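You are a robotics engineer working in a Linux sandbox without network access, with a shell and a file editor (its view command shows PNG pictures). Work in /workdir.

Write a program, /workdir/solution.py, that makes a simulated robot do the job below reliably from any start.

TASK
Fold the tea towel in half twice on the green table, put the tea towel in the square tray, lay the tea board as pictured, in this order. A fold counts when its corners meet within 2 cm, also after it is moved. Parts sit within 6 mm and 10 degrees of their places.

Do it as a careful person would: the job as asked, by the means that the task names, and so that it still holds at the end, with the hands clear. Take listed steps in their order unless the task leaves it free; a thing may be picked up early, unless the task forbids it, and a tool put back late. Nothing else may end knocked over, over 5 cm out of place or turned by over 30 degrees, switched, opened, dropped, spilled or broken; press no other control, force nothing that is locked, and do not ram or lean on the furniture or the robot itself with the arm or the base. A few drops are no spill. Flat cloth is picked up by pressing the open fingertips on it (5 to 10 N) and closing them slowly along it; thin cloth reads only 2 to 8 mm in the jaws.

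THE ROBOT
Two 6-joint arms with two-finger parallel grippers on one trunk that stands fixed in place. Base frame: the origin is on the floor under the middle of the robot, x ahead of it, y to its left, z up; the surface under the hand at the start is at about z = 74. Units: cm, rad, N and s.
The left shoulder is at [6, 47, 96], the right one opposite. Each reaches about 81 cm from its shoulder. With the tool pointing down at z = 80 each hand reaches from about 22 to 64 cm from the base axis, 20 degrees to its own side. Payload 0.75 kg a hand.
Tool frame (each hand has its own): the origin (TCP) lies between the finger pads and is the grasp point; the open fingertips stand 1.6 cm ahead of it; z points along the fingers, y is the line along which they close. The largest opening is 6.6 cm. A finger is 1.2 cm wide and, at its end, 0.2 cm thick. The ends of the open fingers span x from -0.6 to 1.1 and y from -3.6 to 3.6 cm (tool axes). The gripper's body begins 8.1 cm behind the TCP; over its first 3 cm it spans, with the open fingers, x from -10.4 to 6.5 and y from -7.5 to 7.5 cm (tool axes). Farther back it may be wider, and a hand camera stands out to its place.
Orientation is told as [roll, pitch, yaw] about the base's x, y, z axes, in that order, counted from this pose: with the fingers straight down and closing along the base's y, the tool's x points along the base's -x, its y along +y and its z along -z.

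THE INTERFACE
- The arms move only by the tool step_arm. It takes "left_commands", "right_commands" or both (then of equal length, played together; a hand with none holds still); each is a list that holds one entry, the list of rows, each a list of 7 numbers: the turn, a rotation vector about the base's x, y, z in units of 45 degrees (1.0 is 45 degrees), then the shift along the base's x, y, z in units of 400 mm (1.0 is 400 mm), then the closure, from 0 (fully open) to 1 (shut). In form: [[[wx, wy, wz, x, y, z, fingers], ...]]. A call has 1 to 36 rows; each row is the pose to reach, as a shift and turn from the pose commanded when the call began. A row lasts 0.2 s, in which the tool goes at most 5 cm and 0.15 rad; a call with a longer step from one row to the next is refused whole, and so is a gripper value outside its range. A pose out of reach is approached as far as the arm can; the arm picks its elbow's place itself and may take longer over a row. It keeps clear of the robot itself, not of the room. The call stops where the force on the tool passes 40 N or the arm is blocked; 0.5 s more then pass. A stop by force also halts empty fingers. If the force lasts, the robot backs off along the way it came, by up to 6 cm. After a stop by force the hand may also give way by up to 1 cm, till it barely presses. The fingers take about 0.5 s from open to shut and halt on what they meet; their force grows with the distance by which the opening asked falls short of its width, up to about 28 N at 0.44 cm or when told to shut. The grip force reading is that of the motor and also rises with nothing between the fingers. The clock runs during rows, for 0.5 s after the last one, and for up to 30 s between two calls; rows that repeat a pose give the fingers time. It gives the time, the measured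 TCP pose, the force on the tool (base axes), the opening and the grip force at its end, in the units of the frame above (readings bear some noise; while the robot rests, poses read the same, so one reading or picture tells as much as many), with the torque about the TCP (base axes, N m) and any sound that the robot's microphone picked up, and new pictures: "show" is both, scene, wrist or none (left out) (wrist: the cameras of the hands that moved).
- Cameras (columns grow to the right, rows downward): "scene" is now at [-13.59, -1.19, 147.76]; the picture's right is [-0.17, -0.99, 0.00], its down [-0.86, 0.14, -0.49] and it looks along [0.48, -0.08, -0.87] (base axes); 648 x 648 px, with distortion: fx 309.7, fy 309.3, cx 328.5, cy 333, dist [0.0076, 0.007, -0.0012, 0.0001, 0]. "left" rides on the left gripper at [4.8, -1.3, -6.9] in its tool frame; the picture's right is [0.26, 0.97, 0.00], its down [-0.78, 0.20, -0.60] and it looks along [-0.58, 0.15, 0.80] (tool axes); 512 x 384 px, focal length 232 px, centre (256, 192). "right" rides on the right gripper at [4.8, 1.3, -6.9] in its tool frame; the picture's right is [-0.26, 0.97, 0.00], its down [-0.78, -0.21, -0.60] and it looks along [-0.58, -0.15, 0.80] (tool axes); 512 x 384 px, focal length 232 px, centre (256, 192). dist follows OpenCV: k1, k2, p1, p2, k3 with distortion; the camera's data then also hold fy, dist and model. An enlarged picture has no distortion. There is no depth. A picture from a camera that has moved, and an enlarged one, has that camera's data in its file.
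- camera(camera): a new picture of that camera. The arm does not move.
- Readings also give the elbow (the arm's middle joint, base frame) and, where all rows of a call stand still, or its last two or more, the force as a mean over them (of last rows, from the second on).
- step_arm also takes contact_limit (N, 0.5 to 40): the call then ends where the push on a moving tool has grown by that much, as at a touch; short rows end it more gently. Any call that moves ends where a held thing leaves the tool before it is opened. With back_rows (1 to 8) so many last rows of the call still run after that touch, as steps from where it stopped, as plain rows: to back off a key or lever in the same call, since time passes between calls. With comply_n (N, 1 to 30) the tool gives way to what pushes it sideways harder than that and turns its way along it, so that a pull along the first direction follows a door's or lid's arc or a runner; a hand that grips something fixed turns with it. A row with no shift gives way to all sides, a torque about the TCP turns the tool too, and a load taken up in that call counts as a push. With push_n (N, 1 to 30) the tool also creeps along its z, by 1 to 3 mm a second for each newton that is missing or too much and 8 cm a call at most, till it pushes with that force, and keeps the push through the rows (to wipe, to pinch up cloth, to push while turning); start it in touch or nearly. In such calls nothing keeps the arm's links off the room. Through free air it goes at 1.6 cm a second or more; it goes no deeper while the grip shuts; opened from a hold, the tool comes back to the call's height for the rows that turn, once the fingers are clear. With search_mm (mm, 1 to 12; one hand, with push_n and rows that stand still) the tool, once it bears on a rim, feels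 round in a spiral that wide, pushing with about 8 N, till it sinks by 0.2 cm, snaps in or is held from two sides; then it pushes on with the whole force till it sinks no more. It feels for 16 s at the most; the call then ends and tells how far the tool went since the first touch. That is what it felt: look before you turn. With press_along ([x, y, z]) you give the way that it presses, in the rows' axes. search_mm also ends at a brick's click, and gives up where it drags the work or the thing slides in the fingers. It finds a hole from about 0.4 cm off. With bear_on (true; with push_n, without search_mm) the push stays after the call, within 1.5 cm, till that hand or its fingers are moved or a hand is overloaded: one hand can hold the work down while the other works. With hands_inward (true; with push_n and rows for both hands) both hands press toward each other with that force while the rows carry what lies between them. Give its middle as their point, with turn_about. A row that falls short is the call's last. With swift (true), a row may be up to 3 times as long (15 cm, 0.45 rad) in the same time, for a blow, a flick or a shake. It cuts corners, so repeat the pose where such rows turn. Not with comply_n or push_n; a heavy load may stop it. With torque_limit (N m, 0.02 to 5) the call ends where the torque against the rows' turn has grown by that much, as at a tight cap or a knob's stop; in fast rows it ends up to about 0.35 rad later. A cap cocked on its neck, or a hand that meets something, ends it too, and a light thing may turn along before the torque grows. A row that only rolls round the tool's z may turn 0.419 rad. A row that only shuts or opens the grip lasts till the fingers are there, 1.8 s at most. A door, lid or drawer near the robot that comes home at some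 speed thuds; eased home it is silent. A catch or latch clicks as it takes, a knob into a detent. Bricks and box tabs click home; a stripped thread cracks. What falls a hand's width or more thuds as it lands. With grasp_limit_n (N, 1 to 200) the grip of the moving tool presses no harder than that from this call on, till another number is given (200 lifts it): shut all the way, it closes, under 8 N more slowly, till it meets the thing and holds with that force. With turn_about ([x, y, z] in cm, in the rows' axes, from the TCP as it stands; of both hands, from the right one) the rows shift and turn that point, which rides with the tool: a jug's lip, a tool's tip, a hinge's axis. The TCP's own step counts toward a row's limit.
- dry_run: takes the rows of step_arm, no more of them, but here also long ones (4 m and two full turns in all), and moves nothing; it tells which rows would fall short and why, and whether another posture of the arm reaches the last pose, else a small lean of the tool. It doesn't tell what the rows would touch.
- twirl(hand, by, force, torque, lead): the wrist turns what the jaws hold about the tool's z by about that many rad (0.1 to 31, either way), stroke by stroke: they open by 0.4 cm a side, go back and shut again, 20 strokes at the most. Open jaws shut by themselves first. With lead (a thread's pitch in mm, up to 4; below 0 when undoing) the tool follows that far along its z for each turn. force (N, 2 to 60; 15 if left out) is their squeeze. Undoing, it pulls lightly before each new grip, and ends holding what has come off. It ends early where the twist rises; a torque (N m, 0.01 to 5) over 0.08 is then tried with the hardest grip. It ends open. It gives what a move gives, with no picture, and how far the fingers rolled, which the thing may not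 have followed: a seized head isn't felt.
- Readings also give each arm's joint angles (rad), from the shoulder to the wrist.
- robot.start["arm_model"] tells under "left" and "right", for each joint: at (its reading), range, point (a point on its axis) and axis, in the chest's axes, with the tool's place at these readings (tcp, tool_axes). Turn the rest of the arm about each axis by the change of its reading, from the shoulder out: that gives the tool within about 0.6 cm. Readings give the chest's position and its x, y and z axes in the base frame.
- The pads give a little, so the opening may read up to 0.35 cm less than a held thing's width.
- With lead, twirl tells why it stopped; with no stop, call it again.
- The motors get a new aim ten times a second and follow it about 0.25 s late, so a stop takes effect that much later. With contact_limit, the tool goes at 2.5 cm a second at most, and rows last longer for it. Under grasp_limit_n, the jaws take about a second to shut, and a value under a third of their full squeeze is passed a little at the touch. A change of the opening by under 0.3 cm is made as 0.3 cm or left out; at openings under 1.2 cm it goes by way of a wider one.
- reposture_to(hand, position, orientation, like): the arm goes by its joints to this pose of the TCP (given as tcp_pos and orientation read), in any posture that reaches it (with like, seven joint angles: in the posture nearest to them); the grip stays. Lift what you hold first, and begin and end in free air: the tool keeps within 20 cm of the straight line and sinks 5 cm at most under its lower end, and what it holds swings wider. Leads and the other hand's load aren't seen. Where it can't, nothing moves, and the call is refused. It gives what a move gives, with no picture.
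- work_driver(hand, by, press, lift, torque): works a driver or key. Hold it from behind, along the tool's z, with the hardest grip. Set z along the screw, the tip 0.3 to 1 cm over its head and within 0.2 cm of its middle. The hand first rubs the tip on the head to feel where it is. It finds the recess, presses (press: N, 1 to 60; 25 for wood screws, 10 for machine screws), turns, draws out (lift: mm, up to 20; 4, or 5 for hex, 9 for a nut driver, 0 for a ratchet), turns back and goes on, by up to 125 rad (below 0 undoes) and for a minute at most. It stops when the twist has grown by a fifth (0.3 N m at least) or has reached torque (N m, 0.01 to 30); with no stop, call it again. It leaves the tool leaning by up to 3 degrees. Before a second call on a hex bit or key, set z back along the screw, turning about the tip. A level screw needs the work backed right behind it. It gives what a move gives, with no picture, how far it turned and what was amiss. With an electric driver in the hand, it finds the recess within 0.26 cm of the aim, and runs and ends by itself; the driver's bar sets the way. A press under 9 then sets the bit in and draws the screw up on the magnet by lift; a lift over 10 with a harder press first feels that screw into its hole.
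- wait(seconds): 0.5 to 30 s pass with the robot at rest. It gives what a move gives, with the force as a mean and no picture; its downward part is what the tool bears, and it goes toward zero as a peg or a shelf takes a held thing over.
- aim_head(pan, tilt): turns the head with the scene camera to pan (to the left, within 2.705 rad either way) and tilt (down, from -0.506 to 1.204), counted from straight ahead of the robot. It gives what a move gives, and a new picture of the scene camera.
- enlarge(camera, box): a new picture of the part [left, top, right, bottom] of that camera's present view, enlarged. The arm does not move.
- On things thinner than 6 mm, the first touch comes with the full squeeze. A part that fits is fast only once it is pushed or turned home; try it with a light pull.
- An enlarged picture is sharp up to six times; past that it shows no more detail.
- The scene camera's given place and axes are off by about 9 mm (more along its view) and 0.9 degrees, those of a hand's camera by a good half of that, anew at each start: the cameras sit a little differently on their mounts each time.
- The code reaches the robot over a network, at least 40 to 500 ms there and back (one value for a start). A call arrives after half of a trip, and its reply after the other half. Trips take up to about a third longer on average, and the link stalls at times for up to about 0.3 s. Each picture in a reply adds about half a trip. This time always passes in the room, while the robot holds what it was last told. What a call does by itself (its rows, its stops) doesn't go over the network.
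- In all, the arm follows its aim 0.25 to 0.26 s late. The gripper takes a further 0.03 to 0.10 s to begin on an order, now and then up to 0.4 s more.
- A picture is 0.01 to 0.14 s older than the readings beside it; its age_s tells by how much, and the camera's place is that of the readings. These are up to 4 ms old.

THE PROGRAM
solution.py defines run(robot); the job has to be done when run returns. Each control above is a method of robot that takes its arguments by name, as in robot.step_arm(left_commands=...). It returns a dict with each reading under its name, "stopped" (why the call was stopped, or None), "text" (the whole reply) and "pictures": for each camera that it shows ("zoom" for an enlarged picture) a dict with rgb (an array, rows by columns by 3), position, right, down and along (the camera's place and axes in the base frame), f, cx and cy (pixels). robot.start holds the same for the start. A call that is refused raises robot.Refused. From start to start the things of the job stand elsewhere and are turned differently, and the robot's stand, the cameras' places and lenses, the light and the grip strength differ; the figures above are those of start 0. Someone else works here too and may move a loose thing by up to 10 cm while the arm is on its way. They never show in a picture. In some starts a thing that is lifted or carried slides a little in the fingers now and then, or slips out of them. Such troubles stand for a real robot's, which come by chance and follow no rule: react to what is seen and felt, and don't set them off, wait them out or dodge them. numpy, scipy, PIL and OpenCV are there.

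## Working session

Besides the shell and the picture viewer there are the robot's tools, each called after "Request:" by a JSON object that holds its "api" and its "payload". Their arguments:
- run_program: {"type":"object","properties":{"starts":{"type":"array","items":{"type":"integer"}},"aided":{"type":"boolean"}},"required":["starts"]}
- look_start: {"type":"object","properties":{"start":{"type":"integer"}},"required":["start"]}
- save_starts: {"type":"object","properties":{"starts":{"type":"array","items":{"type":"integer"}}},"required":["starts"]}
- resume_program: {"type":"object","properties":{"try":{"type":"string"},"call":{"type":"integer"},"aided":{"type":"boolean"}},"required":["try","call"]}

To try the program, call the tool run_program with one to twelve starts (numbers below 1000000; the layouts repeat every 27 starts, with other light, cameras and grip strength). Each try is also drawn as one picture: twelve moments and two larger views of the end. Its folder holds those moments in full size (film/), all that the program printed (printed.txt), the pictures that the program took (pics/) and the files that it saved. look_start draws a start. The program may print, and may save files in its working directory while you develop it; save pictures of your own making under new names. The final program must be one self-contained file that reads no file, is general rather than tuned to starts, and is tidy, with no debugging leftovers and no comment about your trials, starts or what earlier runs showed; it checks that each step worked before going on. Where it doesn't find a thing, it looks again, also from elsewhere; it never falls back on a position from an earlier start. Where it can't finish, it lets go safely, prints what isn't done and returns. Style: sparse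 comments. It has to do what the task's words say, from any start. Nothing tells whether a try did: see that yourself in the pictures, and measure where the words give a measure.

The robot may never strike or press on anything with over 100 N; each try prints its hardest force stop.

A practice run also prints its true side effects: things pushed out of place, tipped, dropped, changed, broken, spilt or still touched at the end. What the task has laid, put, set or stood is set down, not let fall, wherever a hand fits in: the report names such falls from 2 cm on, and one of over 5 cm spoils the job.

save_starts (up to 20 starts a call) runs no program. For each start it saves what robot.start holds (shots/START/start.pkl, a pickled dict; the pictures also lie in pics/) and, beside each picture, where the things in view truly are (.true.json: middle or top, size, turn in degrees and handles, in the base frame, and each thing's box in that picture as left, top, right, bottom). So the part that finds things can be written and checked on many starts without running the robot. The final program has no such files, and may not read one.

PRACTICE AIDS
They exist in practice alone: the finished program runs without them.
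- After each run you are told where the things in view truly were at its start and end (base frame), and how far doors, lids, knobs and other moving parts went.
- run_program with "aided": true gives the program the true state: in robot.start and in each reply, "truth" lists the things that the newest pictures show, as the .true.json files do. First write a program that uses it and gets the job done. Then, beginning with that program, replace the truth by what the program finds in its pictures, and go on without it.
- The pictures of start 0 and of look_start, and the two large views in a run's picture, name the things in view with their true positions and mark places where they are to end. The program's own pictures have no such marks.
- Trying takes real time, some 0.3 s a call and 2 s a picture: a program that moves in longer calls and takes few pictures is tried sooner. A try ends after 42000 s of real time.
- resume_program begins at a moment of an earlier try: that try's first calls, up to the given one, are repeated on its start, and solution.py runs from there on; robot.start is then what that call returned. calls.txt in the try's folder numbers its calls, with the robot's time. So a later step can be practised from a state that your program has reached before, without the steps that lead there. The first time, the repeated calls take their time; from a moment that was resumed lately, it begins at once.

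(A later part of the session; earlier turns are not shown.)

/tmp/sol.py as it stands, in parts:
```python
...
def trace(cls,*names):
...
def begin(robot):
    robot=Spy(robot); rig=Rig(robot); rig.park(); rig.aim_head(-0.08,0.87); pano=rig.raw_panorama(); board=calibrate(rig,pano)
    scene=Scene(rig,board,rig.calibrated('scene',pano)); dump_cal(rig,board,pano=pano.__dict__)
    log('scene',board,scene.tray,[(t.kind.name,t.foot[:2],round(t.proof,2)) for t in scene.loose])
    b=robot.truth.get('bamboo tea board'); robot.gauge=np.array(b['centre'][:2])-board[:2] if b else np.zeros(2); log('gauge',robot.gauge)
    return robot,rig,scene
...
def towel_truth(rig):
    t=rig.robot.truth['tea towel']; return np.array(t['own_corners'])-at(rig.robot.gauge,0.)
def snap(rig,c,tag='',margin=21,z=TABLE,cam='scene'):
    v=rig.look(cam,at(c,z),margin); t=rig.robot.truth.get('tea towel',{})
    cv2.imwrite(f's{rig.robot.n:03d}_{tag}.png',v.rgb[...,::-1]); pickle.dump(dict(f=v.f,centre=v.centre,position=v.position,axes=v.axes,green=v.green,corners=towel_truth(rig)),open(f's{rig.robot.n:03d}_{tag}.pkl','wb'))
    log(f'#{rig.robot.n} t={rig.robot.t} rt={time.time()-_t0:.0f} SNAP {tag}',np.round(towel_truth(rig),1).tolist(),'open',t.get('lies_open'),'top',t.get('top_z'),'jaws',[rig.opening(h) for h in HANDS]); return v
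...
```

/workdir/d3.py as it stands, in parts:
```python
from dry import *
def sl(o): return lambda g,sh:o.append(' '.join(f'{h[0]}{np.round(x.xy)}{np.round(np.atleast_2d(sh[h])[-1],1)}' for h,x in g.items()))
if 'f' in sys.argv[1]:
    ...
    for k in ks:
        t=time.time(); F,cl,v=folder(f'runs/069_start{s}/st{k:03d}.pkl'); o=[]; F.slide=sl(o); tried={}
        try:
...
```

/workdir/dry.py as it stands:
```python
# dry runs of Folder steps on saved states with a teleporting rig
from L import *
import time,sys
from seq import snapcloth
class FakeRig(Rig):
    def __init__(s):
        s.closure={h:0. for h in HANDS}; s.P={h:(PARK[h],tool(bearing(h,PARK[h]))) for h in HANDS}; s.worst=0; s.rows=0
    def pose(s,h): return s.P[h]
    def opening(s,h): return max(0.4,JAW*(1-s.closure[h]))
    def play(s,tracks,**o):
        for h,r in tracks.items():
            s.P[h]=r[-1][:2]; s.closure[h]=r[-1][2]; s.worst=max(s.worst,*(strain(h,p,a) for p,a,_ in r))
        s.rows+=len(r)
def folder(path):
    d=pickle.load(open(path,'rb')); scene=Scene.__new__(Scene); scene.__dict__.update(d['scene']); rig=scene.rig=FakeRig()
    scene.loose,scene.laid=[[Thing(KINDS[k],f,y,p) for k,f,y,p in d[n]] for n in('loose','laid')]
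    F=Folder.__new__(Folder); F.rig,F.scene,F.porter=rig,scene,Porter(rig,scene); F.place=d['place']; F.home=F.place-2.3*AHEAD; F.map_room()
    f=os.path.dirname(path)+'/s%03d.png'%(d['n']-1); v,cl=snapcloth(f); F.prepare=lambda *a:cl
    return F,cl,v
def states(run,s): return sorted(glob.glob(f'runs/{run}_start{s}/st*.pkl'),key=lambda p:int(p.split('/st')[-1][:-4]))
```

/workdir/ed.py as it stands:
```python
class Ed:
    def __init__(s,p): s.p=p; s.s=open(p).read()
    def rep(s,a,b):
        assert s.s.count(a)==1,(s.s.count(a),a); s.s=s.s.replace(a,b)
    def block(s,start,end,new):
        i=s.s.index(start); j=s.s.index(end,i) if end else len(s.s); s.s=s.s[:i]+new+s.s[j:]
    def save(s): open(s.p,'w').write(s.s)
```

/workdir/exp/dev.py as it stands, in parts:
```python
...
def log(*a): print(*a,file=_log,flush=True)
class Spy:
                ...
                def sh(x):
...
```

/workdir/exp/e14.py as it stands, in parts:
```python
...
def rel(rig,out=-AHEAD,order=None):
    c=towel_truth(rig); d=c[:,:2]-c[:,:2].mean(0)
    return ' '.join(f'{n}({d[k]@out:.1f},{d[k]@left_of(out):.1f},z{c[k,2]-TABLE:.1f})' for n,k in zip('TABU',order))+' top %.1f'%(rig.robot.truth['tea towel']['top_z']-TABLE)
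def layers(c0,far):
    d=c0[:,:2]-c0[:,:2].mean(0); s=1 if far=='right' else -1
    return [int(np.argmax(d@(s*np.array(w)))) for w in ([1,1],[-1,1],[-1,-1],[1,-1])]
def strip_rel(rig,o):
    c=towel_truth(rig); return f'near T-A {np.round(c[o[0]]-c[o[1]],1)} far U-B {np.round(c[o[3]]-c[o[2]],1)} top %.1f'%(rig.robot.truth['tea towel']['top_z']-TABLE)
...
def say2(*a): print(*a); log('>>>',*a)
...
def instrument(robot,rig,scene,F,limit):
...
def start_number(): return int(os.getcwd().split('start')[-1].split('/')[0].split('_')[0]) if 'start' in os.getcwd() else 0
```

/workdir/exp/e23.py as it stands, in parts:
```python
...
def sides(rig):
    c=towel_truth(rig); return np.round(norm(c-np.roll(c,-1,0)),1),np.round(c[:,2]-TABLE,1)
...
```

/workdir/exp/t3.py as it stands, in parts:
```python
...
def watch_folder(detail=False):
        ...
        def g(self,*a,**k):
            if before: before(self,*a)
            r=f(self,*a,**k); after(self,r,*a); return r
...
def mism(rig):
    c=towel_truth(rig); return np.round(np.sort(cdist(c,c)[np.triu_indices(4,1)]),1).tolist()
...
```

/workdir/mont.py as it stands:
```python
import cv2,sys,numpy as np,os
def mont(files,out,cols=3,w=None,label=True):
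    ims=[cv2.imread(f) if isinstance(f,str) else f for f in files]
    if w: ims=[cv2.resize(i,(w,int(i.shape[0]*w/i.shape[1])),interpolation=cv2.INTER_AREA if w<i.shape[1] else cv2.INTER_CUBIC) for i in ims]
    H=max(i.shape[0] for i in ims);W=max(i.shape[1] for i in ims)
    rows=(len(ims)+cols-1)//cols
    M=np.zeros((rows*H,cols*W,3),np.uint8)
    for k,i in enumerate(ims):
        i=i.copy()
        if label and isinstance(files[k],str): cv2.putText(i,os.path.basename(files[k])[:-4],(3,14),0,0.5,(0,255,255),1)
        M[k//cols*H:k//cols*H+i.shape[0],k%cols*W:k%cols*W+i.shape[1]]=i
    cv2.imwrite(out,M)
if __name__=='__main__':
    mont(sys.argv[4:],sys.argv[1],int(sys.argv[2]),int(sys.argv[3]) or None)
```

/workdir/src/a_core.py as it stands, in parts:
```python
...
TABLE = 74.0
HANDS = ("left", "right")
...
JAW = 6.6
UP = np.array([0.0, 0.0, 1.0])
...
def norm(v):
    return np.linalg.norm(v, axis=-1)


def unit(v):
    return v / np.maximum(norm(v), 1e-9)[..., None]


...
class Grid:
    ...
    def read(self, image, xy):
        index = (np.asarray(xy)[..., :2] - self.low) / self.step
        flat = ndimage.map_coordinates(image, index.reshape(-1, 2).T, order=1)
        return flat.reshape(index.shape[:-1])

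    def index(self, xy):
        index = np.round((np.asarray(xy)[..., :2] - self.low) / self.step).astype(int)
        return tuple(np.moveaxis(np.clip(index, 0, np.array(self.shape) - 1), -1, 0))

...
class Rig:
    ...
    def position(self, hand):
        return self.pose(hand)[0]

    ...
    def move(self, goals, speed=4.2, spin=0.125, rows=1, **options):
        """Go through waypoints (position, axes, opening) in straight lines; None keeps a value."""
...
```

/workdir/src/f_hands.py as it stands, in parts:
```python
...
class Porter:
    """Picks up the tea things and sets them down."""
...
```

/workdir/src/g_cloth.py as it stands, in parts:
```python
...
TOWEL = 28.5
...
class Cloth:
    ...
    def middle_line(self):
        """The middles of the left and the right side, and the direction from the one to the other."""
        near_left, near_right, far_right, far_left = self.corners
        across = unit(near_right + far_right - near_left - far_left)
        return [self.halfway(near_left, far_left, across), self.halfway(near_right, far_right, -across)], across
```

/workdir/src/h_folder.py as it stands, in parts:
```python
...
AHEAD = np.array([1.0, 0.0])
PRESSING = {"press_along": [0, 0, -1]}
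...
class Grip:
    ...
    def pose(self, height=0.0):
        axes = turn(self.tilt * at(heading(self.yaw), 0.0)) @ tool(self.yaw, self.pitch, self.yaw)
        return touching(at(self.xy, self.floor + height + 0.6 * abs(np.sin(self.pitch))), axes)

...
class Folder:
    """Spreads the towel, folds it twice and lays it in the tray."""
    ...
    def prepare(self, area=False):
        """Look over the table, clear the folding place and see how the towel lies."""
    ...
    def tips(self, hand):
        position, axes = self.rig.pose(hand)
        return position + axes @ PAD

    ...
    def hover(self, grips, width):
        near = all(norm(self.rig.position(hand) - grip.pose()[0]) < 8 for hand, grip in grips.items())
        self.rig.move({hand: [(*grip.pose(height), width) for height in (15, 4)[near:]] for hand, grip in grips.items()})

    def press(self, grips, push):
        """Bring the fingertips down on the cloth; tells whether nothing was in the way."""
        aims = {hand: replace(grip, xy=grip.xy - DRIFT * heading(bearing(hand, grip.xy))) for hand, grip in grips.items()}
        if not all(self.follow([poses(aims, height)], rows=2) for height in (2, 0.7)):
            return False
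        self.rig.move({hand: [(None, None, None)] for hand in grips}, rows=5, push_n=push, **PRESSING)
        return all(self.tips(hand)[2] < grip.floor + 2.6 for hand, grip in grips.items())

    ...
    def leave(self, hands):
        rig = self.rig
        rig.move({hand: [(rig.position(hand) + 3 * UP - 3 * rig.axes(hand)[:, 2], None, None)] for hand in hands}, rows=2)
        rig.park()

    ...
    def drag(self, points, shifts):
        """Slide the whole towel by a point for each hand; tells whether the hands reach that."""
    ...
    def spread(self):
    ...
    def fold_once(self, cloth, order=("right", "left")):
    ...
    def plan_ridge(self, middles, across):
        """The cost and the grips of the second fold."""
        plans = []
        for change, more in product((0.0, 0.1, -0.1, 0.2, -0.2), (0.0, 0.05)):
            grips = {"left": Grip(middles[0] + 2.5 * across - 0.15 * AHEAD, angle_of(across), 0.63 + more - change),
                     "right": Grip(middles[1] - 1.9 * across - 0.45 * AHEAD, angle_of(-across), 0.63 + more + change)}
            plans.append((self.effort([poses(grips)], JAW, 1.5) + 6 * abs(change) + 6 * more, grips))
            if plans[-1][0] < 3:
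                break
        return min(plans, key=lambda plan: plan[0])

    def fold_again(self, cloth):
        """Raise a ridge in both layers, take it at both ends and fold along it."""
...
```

```bash
cd /workdir && f(){ for s in "$@"; do for t in gathL tookL hangL hang; do ls runs/070_start$s/s*_$t.png | tail -1; done; done; }; python3 mont.py pics/a.png 4 400 $(f 21 3 14 8); python3 mont.py pics/b.png 4 400 $(f 2 6 12 17)
```

```text
(no output)
```

View /workdir/pics/a.png

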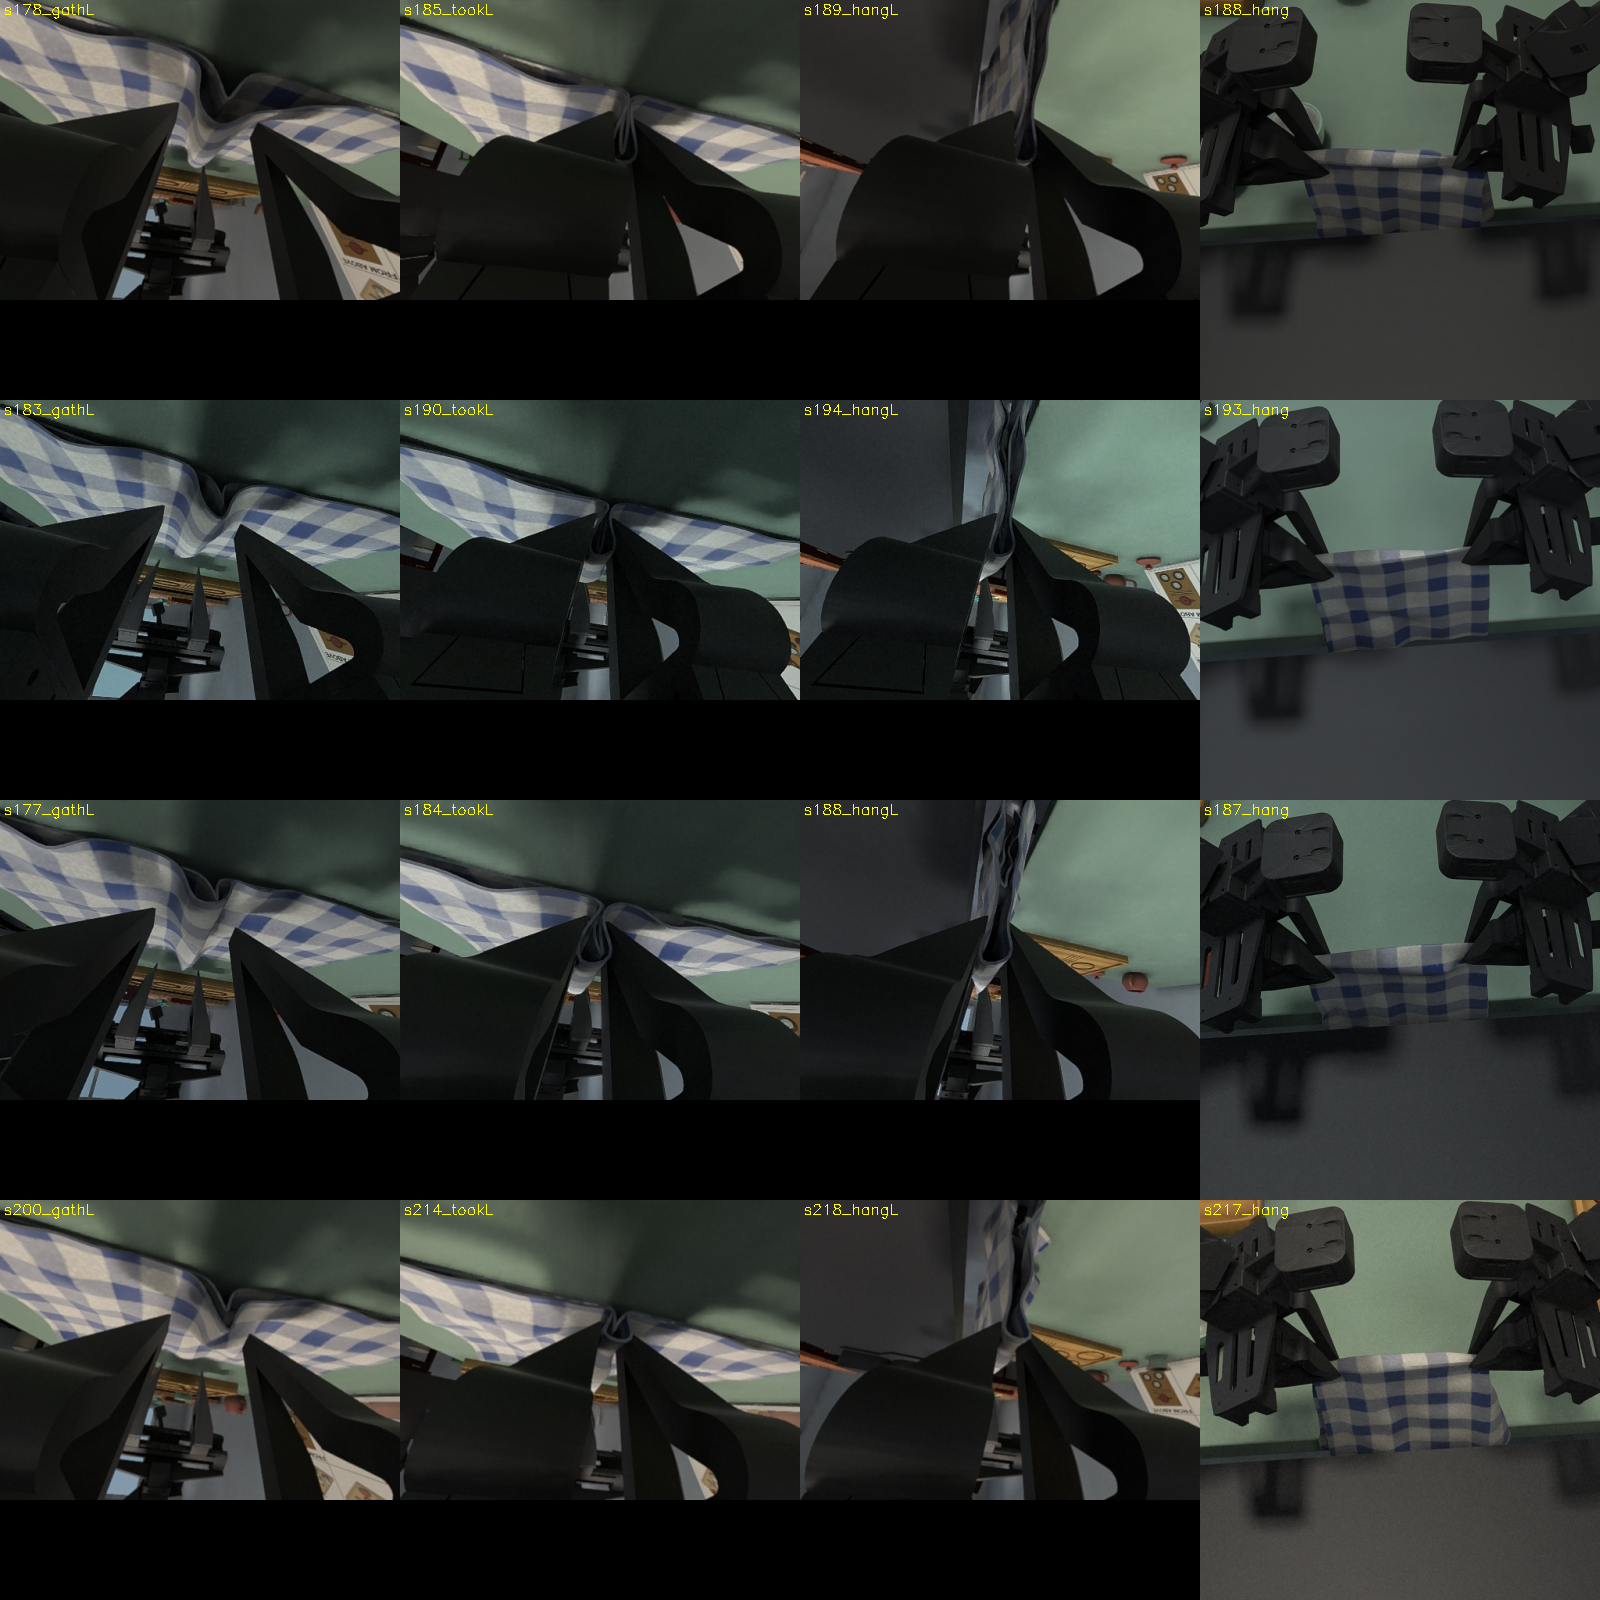

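```bash
cd /workdir && cat > f2abs.py <<'EOF'
import sys,re,glob,numpy as np
np.set_printoptions(precision=2,suppress=True)
run=sys.argv[1]
for s in sys.argv[2:]:
    L=open(f'runs/{run}_start{s}/log.txt').read().split('\n'); i=[k for k,l in enumerate(L) if l.startswith('>>> fold1')]
    o=eval([l for l in L if l.startswith('LAYERS')][-1][7:]); out=[]
    j=max(k for k in range(i[-1]) if 'SNAP [' in L[k])
    for l in L[j:]:
        m=re.match(r'#(\d+) .*SNAP (\w*) ?(\[\[.*?\]\])',l)
        if m and m.group(2) in('','gath','took'):
            c=np.array(eval(m.group(3)))[o]; out.append(f'{m.group(2)} TU {(c[0,0]+c[3,0])/2:.2f} len {c[3,0]-c[0,0]:.1f} AB {(c[1,0]+c[2,0])/2:.2f} len {c[2,0]-c[1,0]:.1f}')
        if ' pinch ' in l:
            for m in re.finditer(r"'(left|right)', array\(\[(.*?)\]\).*?tip-aim', array\(\[(.*?)\]\), ([\d.]+)",l): out.append(f'{m.group(1)[0]} aim {float(m.group(2).split(",")[0]):.2f} tip {float(m.group(3).split(",")[0]):+.2f} ({m.group(4)})')
        if 'SNAP hang' in l: break
    print(s,' | '.join(out))
EOF
python3 f2abs.py 070 21 3 2 6 14 1 12 5 7 17 8
```

```text
21  TU 42.10 len 28.4 AB 41.45 len 28.5 | gath TU 42.05 len 25.9 AB 41.45 len 26.1 | l aim 41.76 tip -0.27 (0.7) | r aim 41.28 tip +0.09 (0.59) | took TU 42.50 len 21.0 AB 41.55 len 21.7
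3  TU 41.25 len 28.5 AB 40.80 len 28.4 | gath TU 41.40 len 25.8 AB 41.10 len 25.8 | l aim 41.56 tip +0.22 (0.72) | r aim 41.40 tip -0.10 (0.32) | took TU 42.15 len 21.3 AB 41.70 len 21.8
2  TU 41.45 len 28.5 AB 40.90 len 28.6 | gath TU 41.70 len 26.0 AB 41.15 len 26.1 | l aim 41.31 tip +0.07 (0.88) | r aim 40.90 tip +0.21 (0.32) | took TU 42.20 len 21.4 AB 41.65 len 22.1
6  TU 41.65 len 28.3 AB 41.85 len 28.5 | gath TU 41.90 len 25.8 AB 42.10 len 26.0 | l aim 41.55 tip +0.29 (0.78) | r aim 41.50 tip +0.05 (0.31) | took TU 42.60 len 21.0 AB 43.20 len 22.2
14  TU 40.85 len 28.5 AB 40.35 len 28.5 | gath TU 41.05 len 25.9 AB 40.55 len 25.9 | l aim 40.87 tip -0.06 (0.85) | r aim 40.68 tip +0.13 (0.38) | took TU 41.35 len 21.5 AB 40.80 len 21.8
1  TU 41.60 len 28.6 AB 40.90 len 28.8 | gath TU 41.75 len 26.1 AB 41.10 len 26.2 | r aim 41.96 tip +0.13 (0.4) | l aim 41.68 tip +0.50 (0.43) | took TU 42.25 len 22.3 AB 41.55 len 23.7
12  TU 41.85 len 28.7 AB 41.60 len 28.6 | gath TU 42.25 len 26.7 AB 42.10 len 26.8 | r aim 41.99 tip +0.19 (0.85) | l aim 41.81 tip -0.41 (0.7) | took TU 42.65 len 22.9 AB 42.10 len 23.8
5  TU 41.10 len 28.6 AB 40.35 len 28.5 | gath TU 41.10 len 26.2 AB 40.45 len 26.3 | r aim 41.51 tip +0.57 (0.36) | l aim 41.02 tip -0.01 (0.42) | took TU 41.20 len 23.0 AB 40.80 len 24.4
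7  TU 41.75 len 28.3 AB 41.10 len 28.6 | gath TU 41.80 len 26.0 AB 41.10 len 26.2 | r aim 40.81 tip +0.14 (0.3) | l aim 41.49 tip +0.21 (0.66) | took TU 42.20 len 22.8 AB 41.55 len 23.3
17  TU 41.05 len 28.1 AB 40.60 len 28.6 | gath TU 40.95 len 25.1 AB 40.70 len 26.0 | r aim 40.63 tip -0.37 (0.62) | l aim 40.62 tip +0.49 (0.78) | took TU 41.20 len 20.2 AB 40.45 len 22.1
8  TU 43.90 len 28.4 AB 43.25 len 28.7 | gath TU 43.75 len 25.9 AB 43.35 len 26.5 | r aim 43.69 tip +0.20 (0.89) | l aim 43.89 tip -0.30 (0.99) | took TU 44.15 len 23.9 AB 43.50 len 25.0
```

```bash
cd /workdir && python3 - <<'EOF'
import cv2,glob,numpy as np
rows=[]
for tag in ('gathL','tookL','hangL'):
  for ss in ((21,3,2,6,14,8),):
    r=[]
    for s in ss:
        im=cv2.imread(sorted(glob.glob(f'runs/070_start{s}/s*_{tag}.png'))[-1]); h,w=im.shape[:2]
        c=im[int(h*.15):int(h*.75),int(w*.35):int(w*.7)].astype(np.float32); c=np.clip((c/np.percentile(c,98))**.55*255,0,255).astype(np.uint8)
        c=cv2.resize(c,(300,386)); cv2.putText(c,f'{s} {tag}',(3,14),0,.5,(0,255,255),1); r.append(c)
    rows.append(np.hstack(r))
cv2.imwrite('pics/a.png',np.vstack(rows)); print(im.shape)
EOF
```

```text
(384, 512, 3)
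```

View /workdir/pics/a.png

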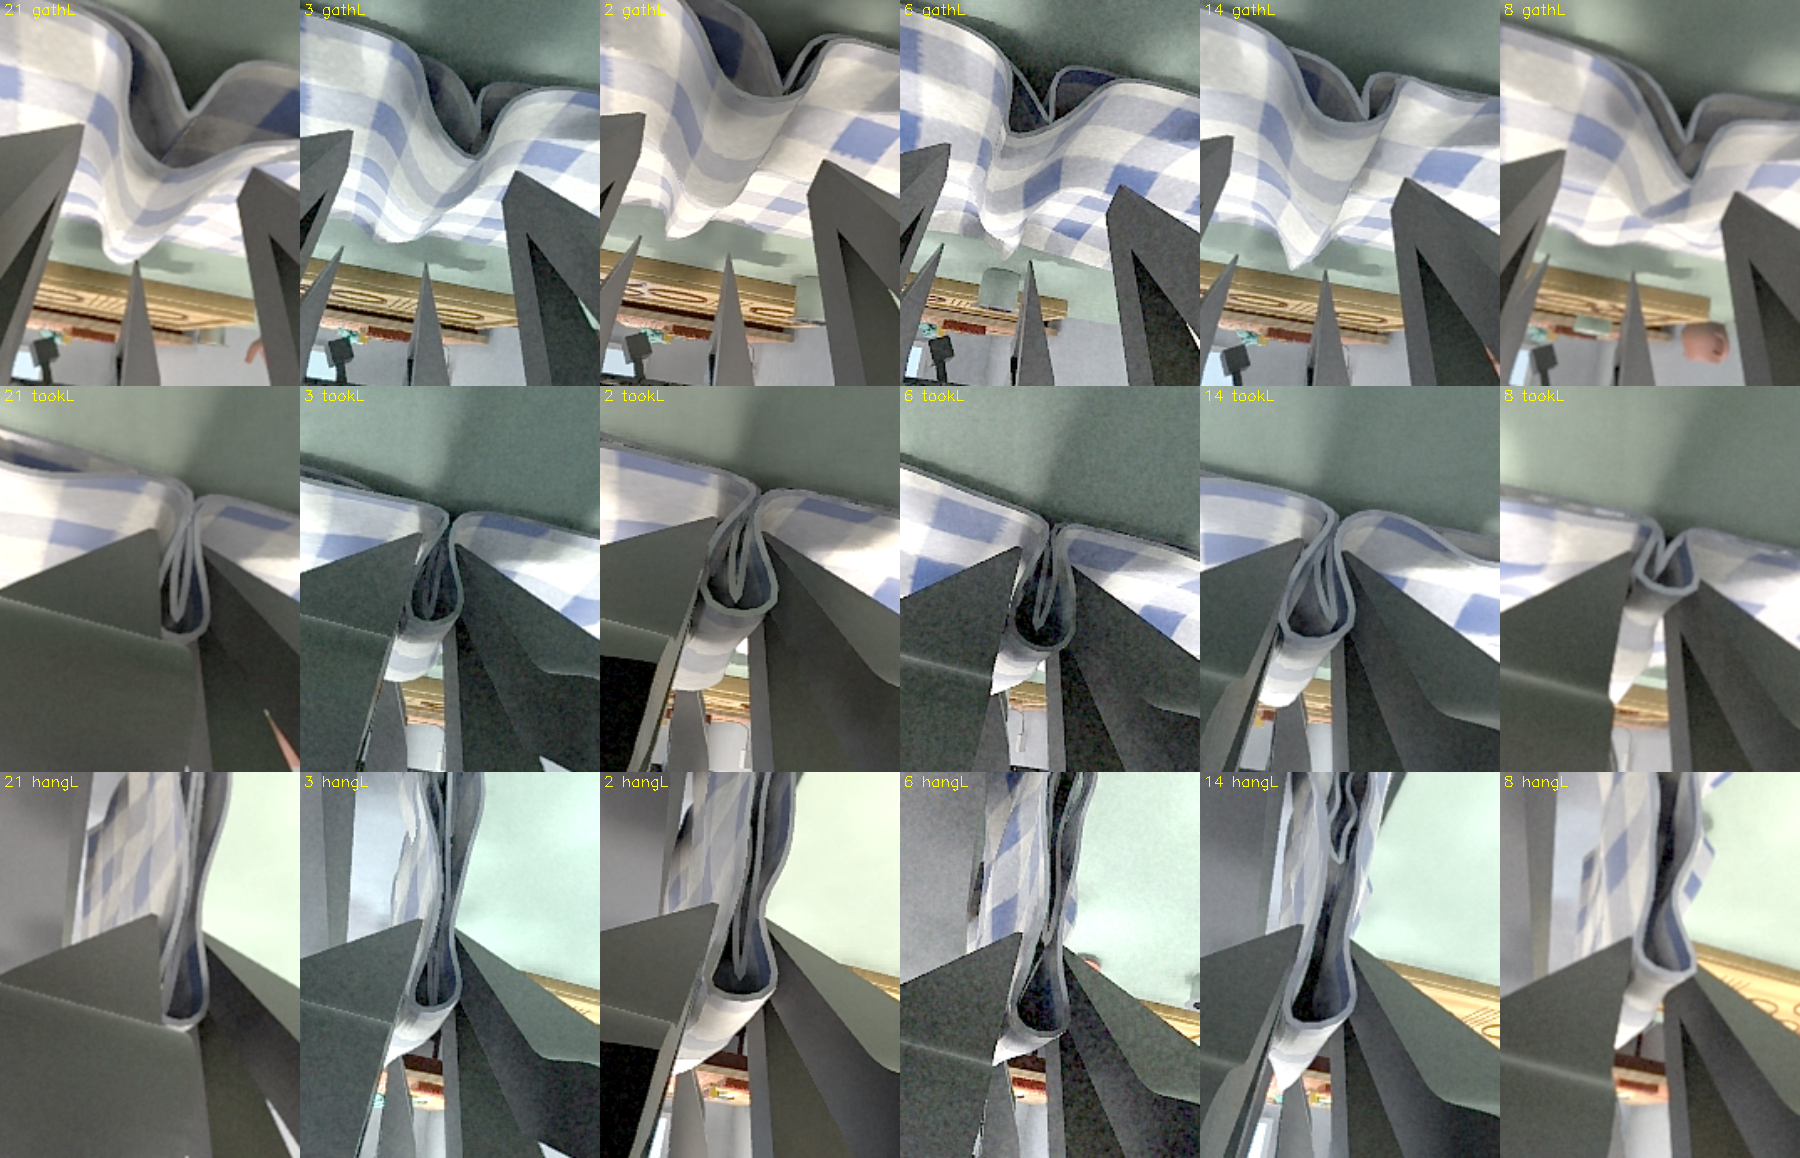

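```bash
cd /workdir && cat > f1log.py <<'EOF'
import sys,re,glob,numpy as np
np.set_printoptions(precision=1,suppress=True)
run=sys.argv[1]
for s in sys.argv[2:]:
    L=open(f'runs/{run}_start{s}/log.txt').read().split('\n'); i=[k for k,l in enumerate(L) if l.startswith('>>> flat')]
    o=eval([l for l in L if l.startswith('LAYERS')][-1][7:]); out=[]
    j=max(k for k in range(i[-1]) if 'SNAP [' in L[k])
    for l in L[j:]:
        m=re.match(r'#(\d+) .*SNAP (\w*) ?(\[\[.*?\]\])',l)
        if m:
            c=np.array(eval(m.group(3)))[o]
            if not out: out.append(f'diag TB-AU {np.linalg.norm(c[0]-c[2])-np.linalg.norm(c[1]-c[3]):+.1f} o{o}')
            else: out.append(f'{m.group(2)} {c[0]-c[1]} {c[3]-c[2]}')
        if ' pinch ' in l:
            out.append(' '.join(f'{m.group(4)}' for m in re.finditer(r"'(left|right)', array\(\[(.*?)\]\).*?tip-aim', array\(\[(.*?)\]\), ([\d.]+)",l)))
        if '>>> fold1' in l: break
    print(s,' | '.join(out))
EOF
python3 f1log.py 070 21 3 2 6 14 1 12 5 7 17 8; f(){ for s in "$@"; do for t in hang land; do ls runs/070_start$s/s*_$t.png | head -1; done; done; }; python3 mont.py pics/a.png 4 400 $(f 21 3 14 5)
```

```text
21 diag TB-AU -1.0 o[3, 0, 1, 2] | 0.21 0.25 | hang [ 0.7  0.3 -0.2] [ 1.1 -0.6  0.3] | land [0.7 0.7 0.1] [0.6 0.3 0.1] |  [0.7 0.8 0.1] [0.6 0.3 0.1]
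3 diag TB-AU -0.2 o[3, 0, 1, 2] | 0.22 0.22 | hang [0.4 0.  0. ] [ 0.8 -0.2  0.4] | land [0.4 0.5 0.2] [0.5 0.6 0.1] |  [0.4 0.6 0.2] [0.5 0.6 0.1]
2 diag TB-AU -0.7 o[3, 0, 1, 2] | 0.24 0.24 | hang [0.7 2.2 0.3] [ 0.7 -0.3  1. ] | land [0.5 0.5 0.2] [ 0.6 -0.2  0. ] |  [0.6 0.6 0.2] [ 0.5 -0.2  0. ]
6 diag TB-AU +1.3 o[0, 1, 2, 3] | 0.21 0.21 | hang [-0.4  4.4 -0.2] [-0.7  0.8  1. ] | land [-0.1  1.2  0.5] [-0.2 -0.6  0. ] |  [-0.1  1.2  0.6] [-0.3 -0.4  0.1]
14 diag TB-AU -1.1 o[3, 0, 1, 2] | 0.23 0.23 | hang [ 0.3  0.7 -0.3] [0.9 1.2 0.4] | land [0.6 1.  0.2] [0.5 0.4 0.1] |  [0.5 1.  0.1] [0.5 0.4 0.1]
1 diag TB-AU -1.8 o[3, 0, 1, 2] | 0.22 0.22 | hang [ 0.9  0.9 -0.1] [0.7 0.8 0.7] | land [0.7 0.8 0. ] [0.5 0.3 0.1] |  [0.8 0.9 0. ] [0.6 0.2 0.1]
12 diag TB-AU -1.0 o[3, 0, 1, 2] | 0.23 0.2 | hang [-0.1  0.2  0. ] [ 0.4  0.  -0.2] | land [0.2 0.8 0.1] [0.4 0.5 0.1] |  [0.2 0.7 0.1] [0.3 0.6 0.1]
5 diag TB-AU -1.7 o[3, 0, 1, 2] | 0.24 0.24 | hang [ 0.8  0.5 -0.2] [1.  0.6 0.9] | land [0.6 1.3 0. ] [0.8 0.  0.1] |  [0.7 1.3 0. ] [0.8 0.  0.1]
7 diag TB-AU -1.4 o[3, 0, 1, 2] | 0.23 0.23 | hang [1.  1.3 0.1] [ 1.2 -0.1  0.4] | land [0.8 0.5 0.1] [0.6 0.4 0.1] |  [0.8 0.5 0.1] [0.5 0.4 0.1]
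17 diag TB-AU -1.3 o[3, 0, 1, 2] | 0.23 0.23 | hang [0.8 0.6 0.2] [0.3 0.3 0.4] | land [0.7 0.6 0.2] [0.1 0.4 0.1] |  [0.7 0.6 0.2] [0.2 0.4 0.1]
8 diag TB-AU -0.9 o[3, 0, 1, 2] | 0.23 0.23 | hang [ 1.1  0.8 -0.2] [ 0.8 -0.2  0.8] | land [0.7 0.7 0.1] [0.5 0.5 0.1] |  [0.8 0.8 0.1] [0.5 0.4 0.1]
```

View /workdir/pics/a.png

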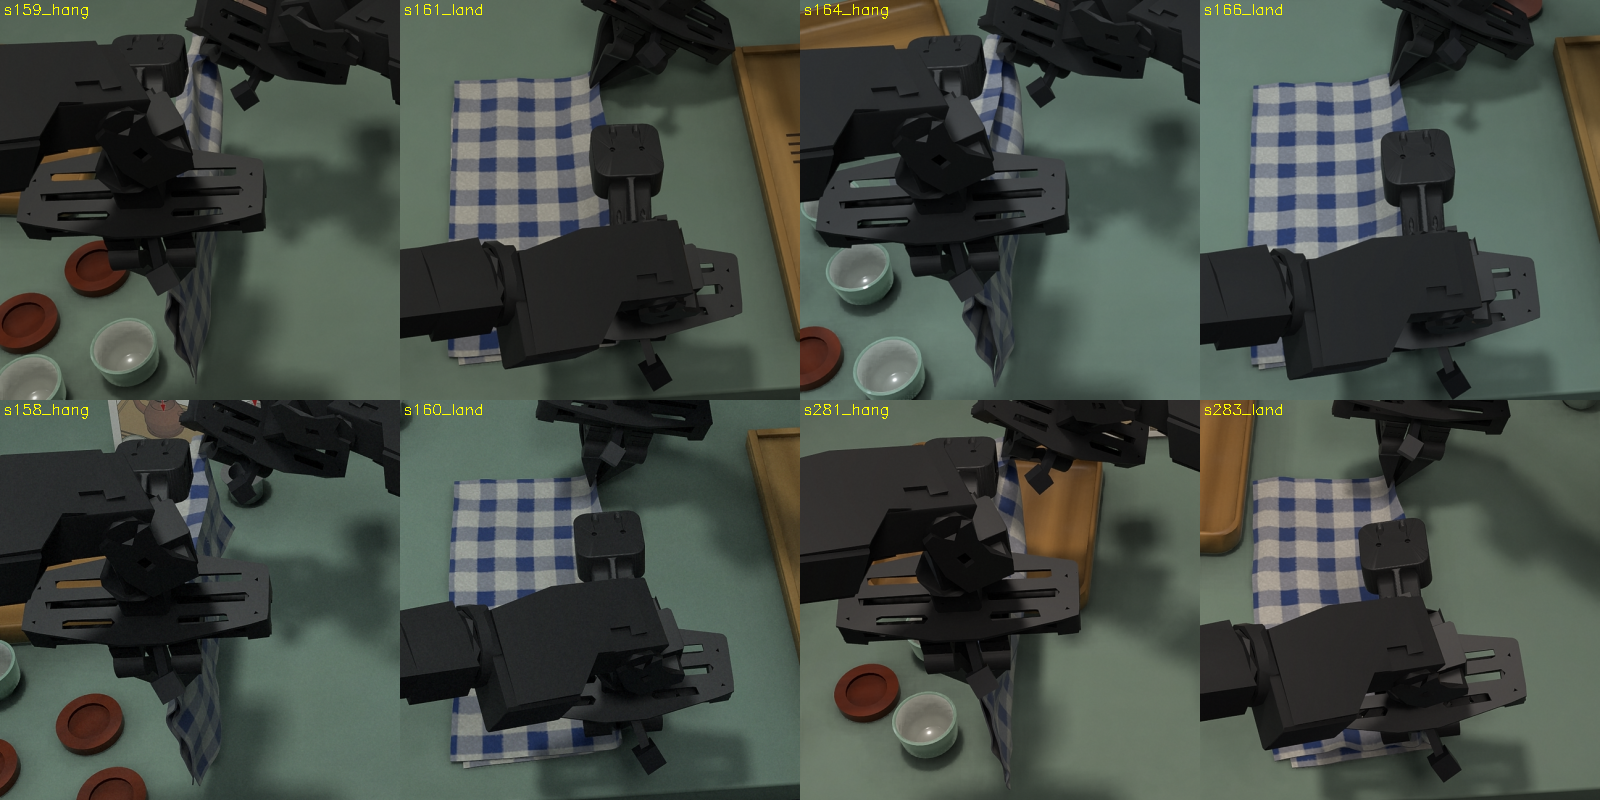

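```bash
cd /workdir && cat > sh.py <<'EOF'
import re,glob,numpy as np
for f in sorted(glob.glob('runs/06[6-9]_*/log.txt')+glob.glob('runs/070_*/log.txt')):
    out=[]; last=''
    for l in open(f):
        if ' slide ' in l: last+='s'
        if 'unpinch' in l: last='P'
        m=re.match(r'#(\d+) .*SNAP (\[\[.*?\]\])',l)
        if m:
            c=np.array(eval(m.group(2)))[:,:2]; sides=np.linalg.norm(c-np.roll(c,1,0),axis=1)
            if sides.min()>26.5:
                d=c-c.mean(0); nl=int(np.argmax(d@[-1,1])); nr=int(np.argmax(d@[-1,-1]))
                mat=np.linalg.norm(c[0]-c[2])-np.linalg.norm(c[1]-c[3]); out.append(f'{last}:nl{nl}nr{nr} {mat:+.1f}')
    if out: print(f[5:-8],' | '.join(out[:7]))
EOF
python3 sh.py
```

```text
068_start14 P:nl0nr1 +0.4 | Ps:nl0nr1 +1.2
068_start17 Ps:nl0nr1 +1.7 | Pss:nl0nr1 +0.9
068_start18 Pss:nl0nr1 +1.4
068_start21 Pss:nl0nr1 +1.3
068_start4 P:nl0nr1 +1.5 | Ps:nl0nr1 +2.3 | Pss:nl0nr1 +1.5
068_start7 Ps:nl0nr1 +1.7 | Pss:nl0nr1 +1.4
068_start9 Psss:nl0nr1 +0.4
069_start1 Pss:nl0nr1 +1.6 | Psss:nl3nr2 -0.3 | Psssss:nl3nr2 +0.5
069_start10 Psss:nl0nr1 +1.8 | Pssss:nl0nr1 +2.3 | Psssss:nl0nr1 +2.5 | Ps:nl0nr1 +2.2 | Pss:nl3nr0 +0.1 | Pssss:nl3nr0 +0.2
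069_start14 Ps:nl0nr1 +2.0 | Pss:nl0nr1 +1.2 | Psss:nl0nr1 +0.9 | Pssss:nl0nr1 +1.2 | Psssss:nl0nr1 +1.1 | Pss:nl2nr3 +1.9 | Psss:nl2nr3 +2.3
069_start21 Pss:nl0nr1 +0.7 | Psss:nl0nr1 +0.8 | Ps:nl2nr3 +1.8 | Pss:nl2nr3 +0.2 | Psss:nl2nr3 -0.2
069_start3 Pssss:nl0nr1 +0.9 | Pssss:nl2nr3 +3.1 | Psssss:nl2nr3 +2.6
069_start5 Psss:nl0nr1 +0.9
069_start6 Pss:nl0nr1 +0.1 | Pss:nl1nr2 +2.7 | Psss:nl1nr2 +2.1
069_start7 Pss:nl0nr1 +1.9 | Psss:nl0nr1 +2.0 | Pssss:nl0nr1 +1.9
069_start8 P:nl0nr1 +0.8 | Ps:nl0nr1 +1.6 | Pss:nl0nr1 +1.0 | Psss:nl0nr1 +0.8 | Pss:nl3nr0 +0.5 | Psss:nl3nr0 -0.1
070_start1 Psss:nl0nr1 +1.3 | Pss:nl0nr1 +1.8
070_start12 Pss:nl0nr1 +1.0 | Psss:nl0nr1 +1.0
070_start14 Pss:nl0nr1 +0.9 | Psss:nl0nr1 +1.1
070_start17 Ps:nl0nr1 +1.3
070_start2 Ps:nl0nr1 +3.0 | Pss:nl0nr1 +0.6 | Psss:nl0nr1 +0.7
070_start21 Ps:nl0nr1 +2.3 | Pss:nl0nr1 +1.3 | Psss:nl0nr1 +1.0
070_start3 Pss:nl0nr1 +0.2
070_start5 Psss:nl0nr1 +1.7
070_start6 Psss:nl3nr0 +1.3
070_start7 Pss:nl0nr1 +1.6 | Psss:nl0nr1 +1.4
070_start8 Ps:nl0nr1 +0.4 | Pss:nl0nr1 +0.9
```

```bash
cd /workdir && cat > exp/e28.py <<'EOF'
def square_up(F,cloth):
    ends=cloth.ends; k=int(np.argmin(norm(ends[:2]-ends[2:]))); pair=ends[[k,k+2]]
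    if pair[0,1]<pair[1,1]: pair=pair[::-1]
    out=unit(pair[0]-pair[1]); slack=TOWEL*2**.5-norm(pair[0]-pair[1]); log('   diagonal slack',slack)
    for inset in (3,5,7):
        if F.drag(pair-inset*np.array([out,-out]),[[(slack/2+1.2)*out],[-(slack/2+1.2)*out]]): return True
    return False
def shake(F,v,n=4):
    rig=F.rig; P={h:rig.pose(h) for h in HANDS}; ks=([1,-1] if v[2]==0 else [2,0])*n+[0,0,0,0,0,0]
    rig.play({h:[(P[h][0]+k*np.array(v),P[h][1],1.) for k in ks] for h in HANDS})
def ridge_trial(F,S,cloth,var):
    rig=F.rig; middles,across=cloth.middle_line(); c,grips=F.plan_ridge(middles,across)
    if c==np.inf: return None
    def tr():
        c=towel_truth(rig)[S['o']]; return f'TU {(c[0,0]+c[3,0])/2:.2f} {c[3,0]-c[0,0]:.1f} AB {(c[1,0]+c[2,0])/2:.2f} {c[2,0]-c[1,0]:.1f}'
    def xs(): return ' '.join(f'{h[0]}{F.tips(h)[0]:.2f}/{F.tips(h)[2]-TABLE:.1f}' for h in HANDS)
    def wr(tag): p=F.tips('left'); snap(rig,p[:2],tag+'L',7,p[2]-1,'left')
    def both(w,**k): return rig.move({h:[(None,None,w)] for h in HANDS},**k)
    def up(z): return rig.move({h:[(rig.position(h)+z*UP,None,None)] for h in HANDS},rows=2)
    def to(z): return rig.move({h:[(rig.position(h)+(TABLE+z-F.tips(h)[2])*UP,None,None)] for h in HANDS},rows=2)
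    o=[f'var{var}',tr(),'aim',' '.join(f'{g.xy[0]:.2f}' for g in grips.values())]
    F.hover(grips,5.1); F.press(grips,6.0); o+=['press',xs()]
    both(2.6,rows=5,push_n=6.0,**PRESSING); o+=['gath',xs()]
    if var%2:
        up(1.0); to(0.8); both(1.0,rows=4); o+=['align',xs()]; wr('gath'); both(3.0,rows=2)
    up(2.5)
    if not var%2: wr('gath')
    F.hover(grips,5.4); F.press(grips,6.0); o+=['press',xs()]
    if var//2:
        both(2.0,rows=6,push_n=6.0,**PRESSING); up(1.0); to(0.8); both(0.0,rows=4,grasp_limit_n=200)
    else: both(0.0,rows=8,push_n=6.0,grasp_limit_n=200,**PRESSING)
    wr('took'); m=np.mean([F.tips(h) for h in HANDS],0); snap(rig,m[:2],'took',17)
    log('TRIAL',*o,'took',xs(),tr(),[rig.opening(h) for h in HANDS]); print('trial',var,[rig.opening(h) for h in HANDS])
    return grips,across
def undo(F):
    rig=F.rig
    rig.move({h:[(None,None,None)] for h in HANDS},rows=4,push_n=6.0,**PRESSING)
    rig.move({h:[(None,None,JAW)] for h in HANDS},rows=8,push_n=6.0,**PRESSING); F.leave(HANDS)
def run(robot):
    robot,rig,scene=begin(robot); watch_folder(); trace(Porter,'set_aside'); trace(Folder,'smooth','comb','swivel','retrieve','rub')
    F=Folder(rig,scene,Porter(rig,scene)); log('zone',F.place); S=instrument(robot,rig,scene,F,330)
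    n=STARTS.index(start_number())
    try:
        k=S['k']; cl=F.spread(); say2('flat after',S['k']-k-1,'t',robot.t,mism(rig))
        if n%2: r=square_up(F,cl); cl=F.prepare(); say2('squared',r,mism(rig))
        lift=F.lift
        def shaking(steps):
            r=lift(steps)
            if S['phase']==1:
                for name,v in [[('y',[0,2.3,0]),('x',[2.3,0,0])],[('x',[2.3,0,0]),('z',[0,0,2.3])],[('z',[0,0,2.3]),('y',[0,2.3,0])]][n//2%3]:
                    shake(F,v); m=np.mean([F.tips(h) for h in HANDS],0); snap(rig,m[:2],'shake'+name,17,m[2]-6)
            return r
        F.lift=shaking; c0=towel_truth(rig)
        if not F.fold_once(cl): return say2('fold1 failed')
        o=S['o']=layers(c0,S['far']); log('LAYERS',o); cl=F.prepare(); say2('fold1',S['far'],strip_rel(rig,o))
        for t in range(3):
            ridge_trial(F,S,cl,(n+n//4+t)%4); undo(F); cl=F.prepare()
        F.gather=lambda g:True
        F.take_ridge=lambda g:bool(ridge_trial(F,S,cl,(n+n//4+3)%4))
        if not F.fold_again(cl): return say2('fold2 failed')
        cl=F.prepare(); say2('fold2',mism(rig)[-1],rel(rig,-AHEAD,o))
    except Enough: say2('enough')
    except Trouble as e: say2('trouble',e)
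    except Exception: log(traceback.format_exc()); print('crash')
STARTS=[21,3,14,17,12,7,2,8,18,4,9,0]
EOF
python3 - <<'EOF'
from ed import Ed
e=Ed('/workdir/src/h_folder.py')
e.rep('2.5 * across - 0.15 * AHEAD','2.5 * across - 0.25 * AHEAD')
e.save()
EOF
./build.sh exp/t3.py exp/e14.py exp/e28.py && cat > d4.py <<'EOF'
from dry import *
src=open('exp/e28.py').read(); log=print
exec(src[:src.index('def ridge_trial')])
for s,k in ((21,149),(3,182),(21,271)):
    F,cl,v=folder(f'runs/069_start{s}/st{k:03d}.pkl'); F.slide=lambda g,sh:print(' '.join(f'{h[0]}{np.round(x.xy)}{np.round(np.atleast_2d(sh[h])[-1],1)}' for h,x in g.items())); print(square_up(F,cl)); shake(F,[0,2.3,0])
EOF
python3 d4.py; python3 -c "import solution"
```

```text
   diagonal slack 1.2679651689268567
l[57.  8.][1.4 1.2] r[ 32. -14.][-1.4 -1.2]
True
   diagonal slack 1.3987978011467916
l[57. 12.][1.4 1.3] r[ 33. -11.][-1.4 -1.3]
True
   diagonal slack 1.1687673350087735
l[33.  9.][-1.3  1.2] r[ 57. -13.][ 1.3 -1.2]
True
```

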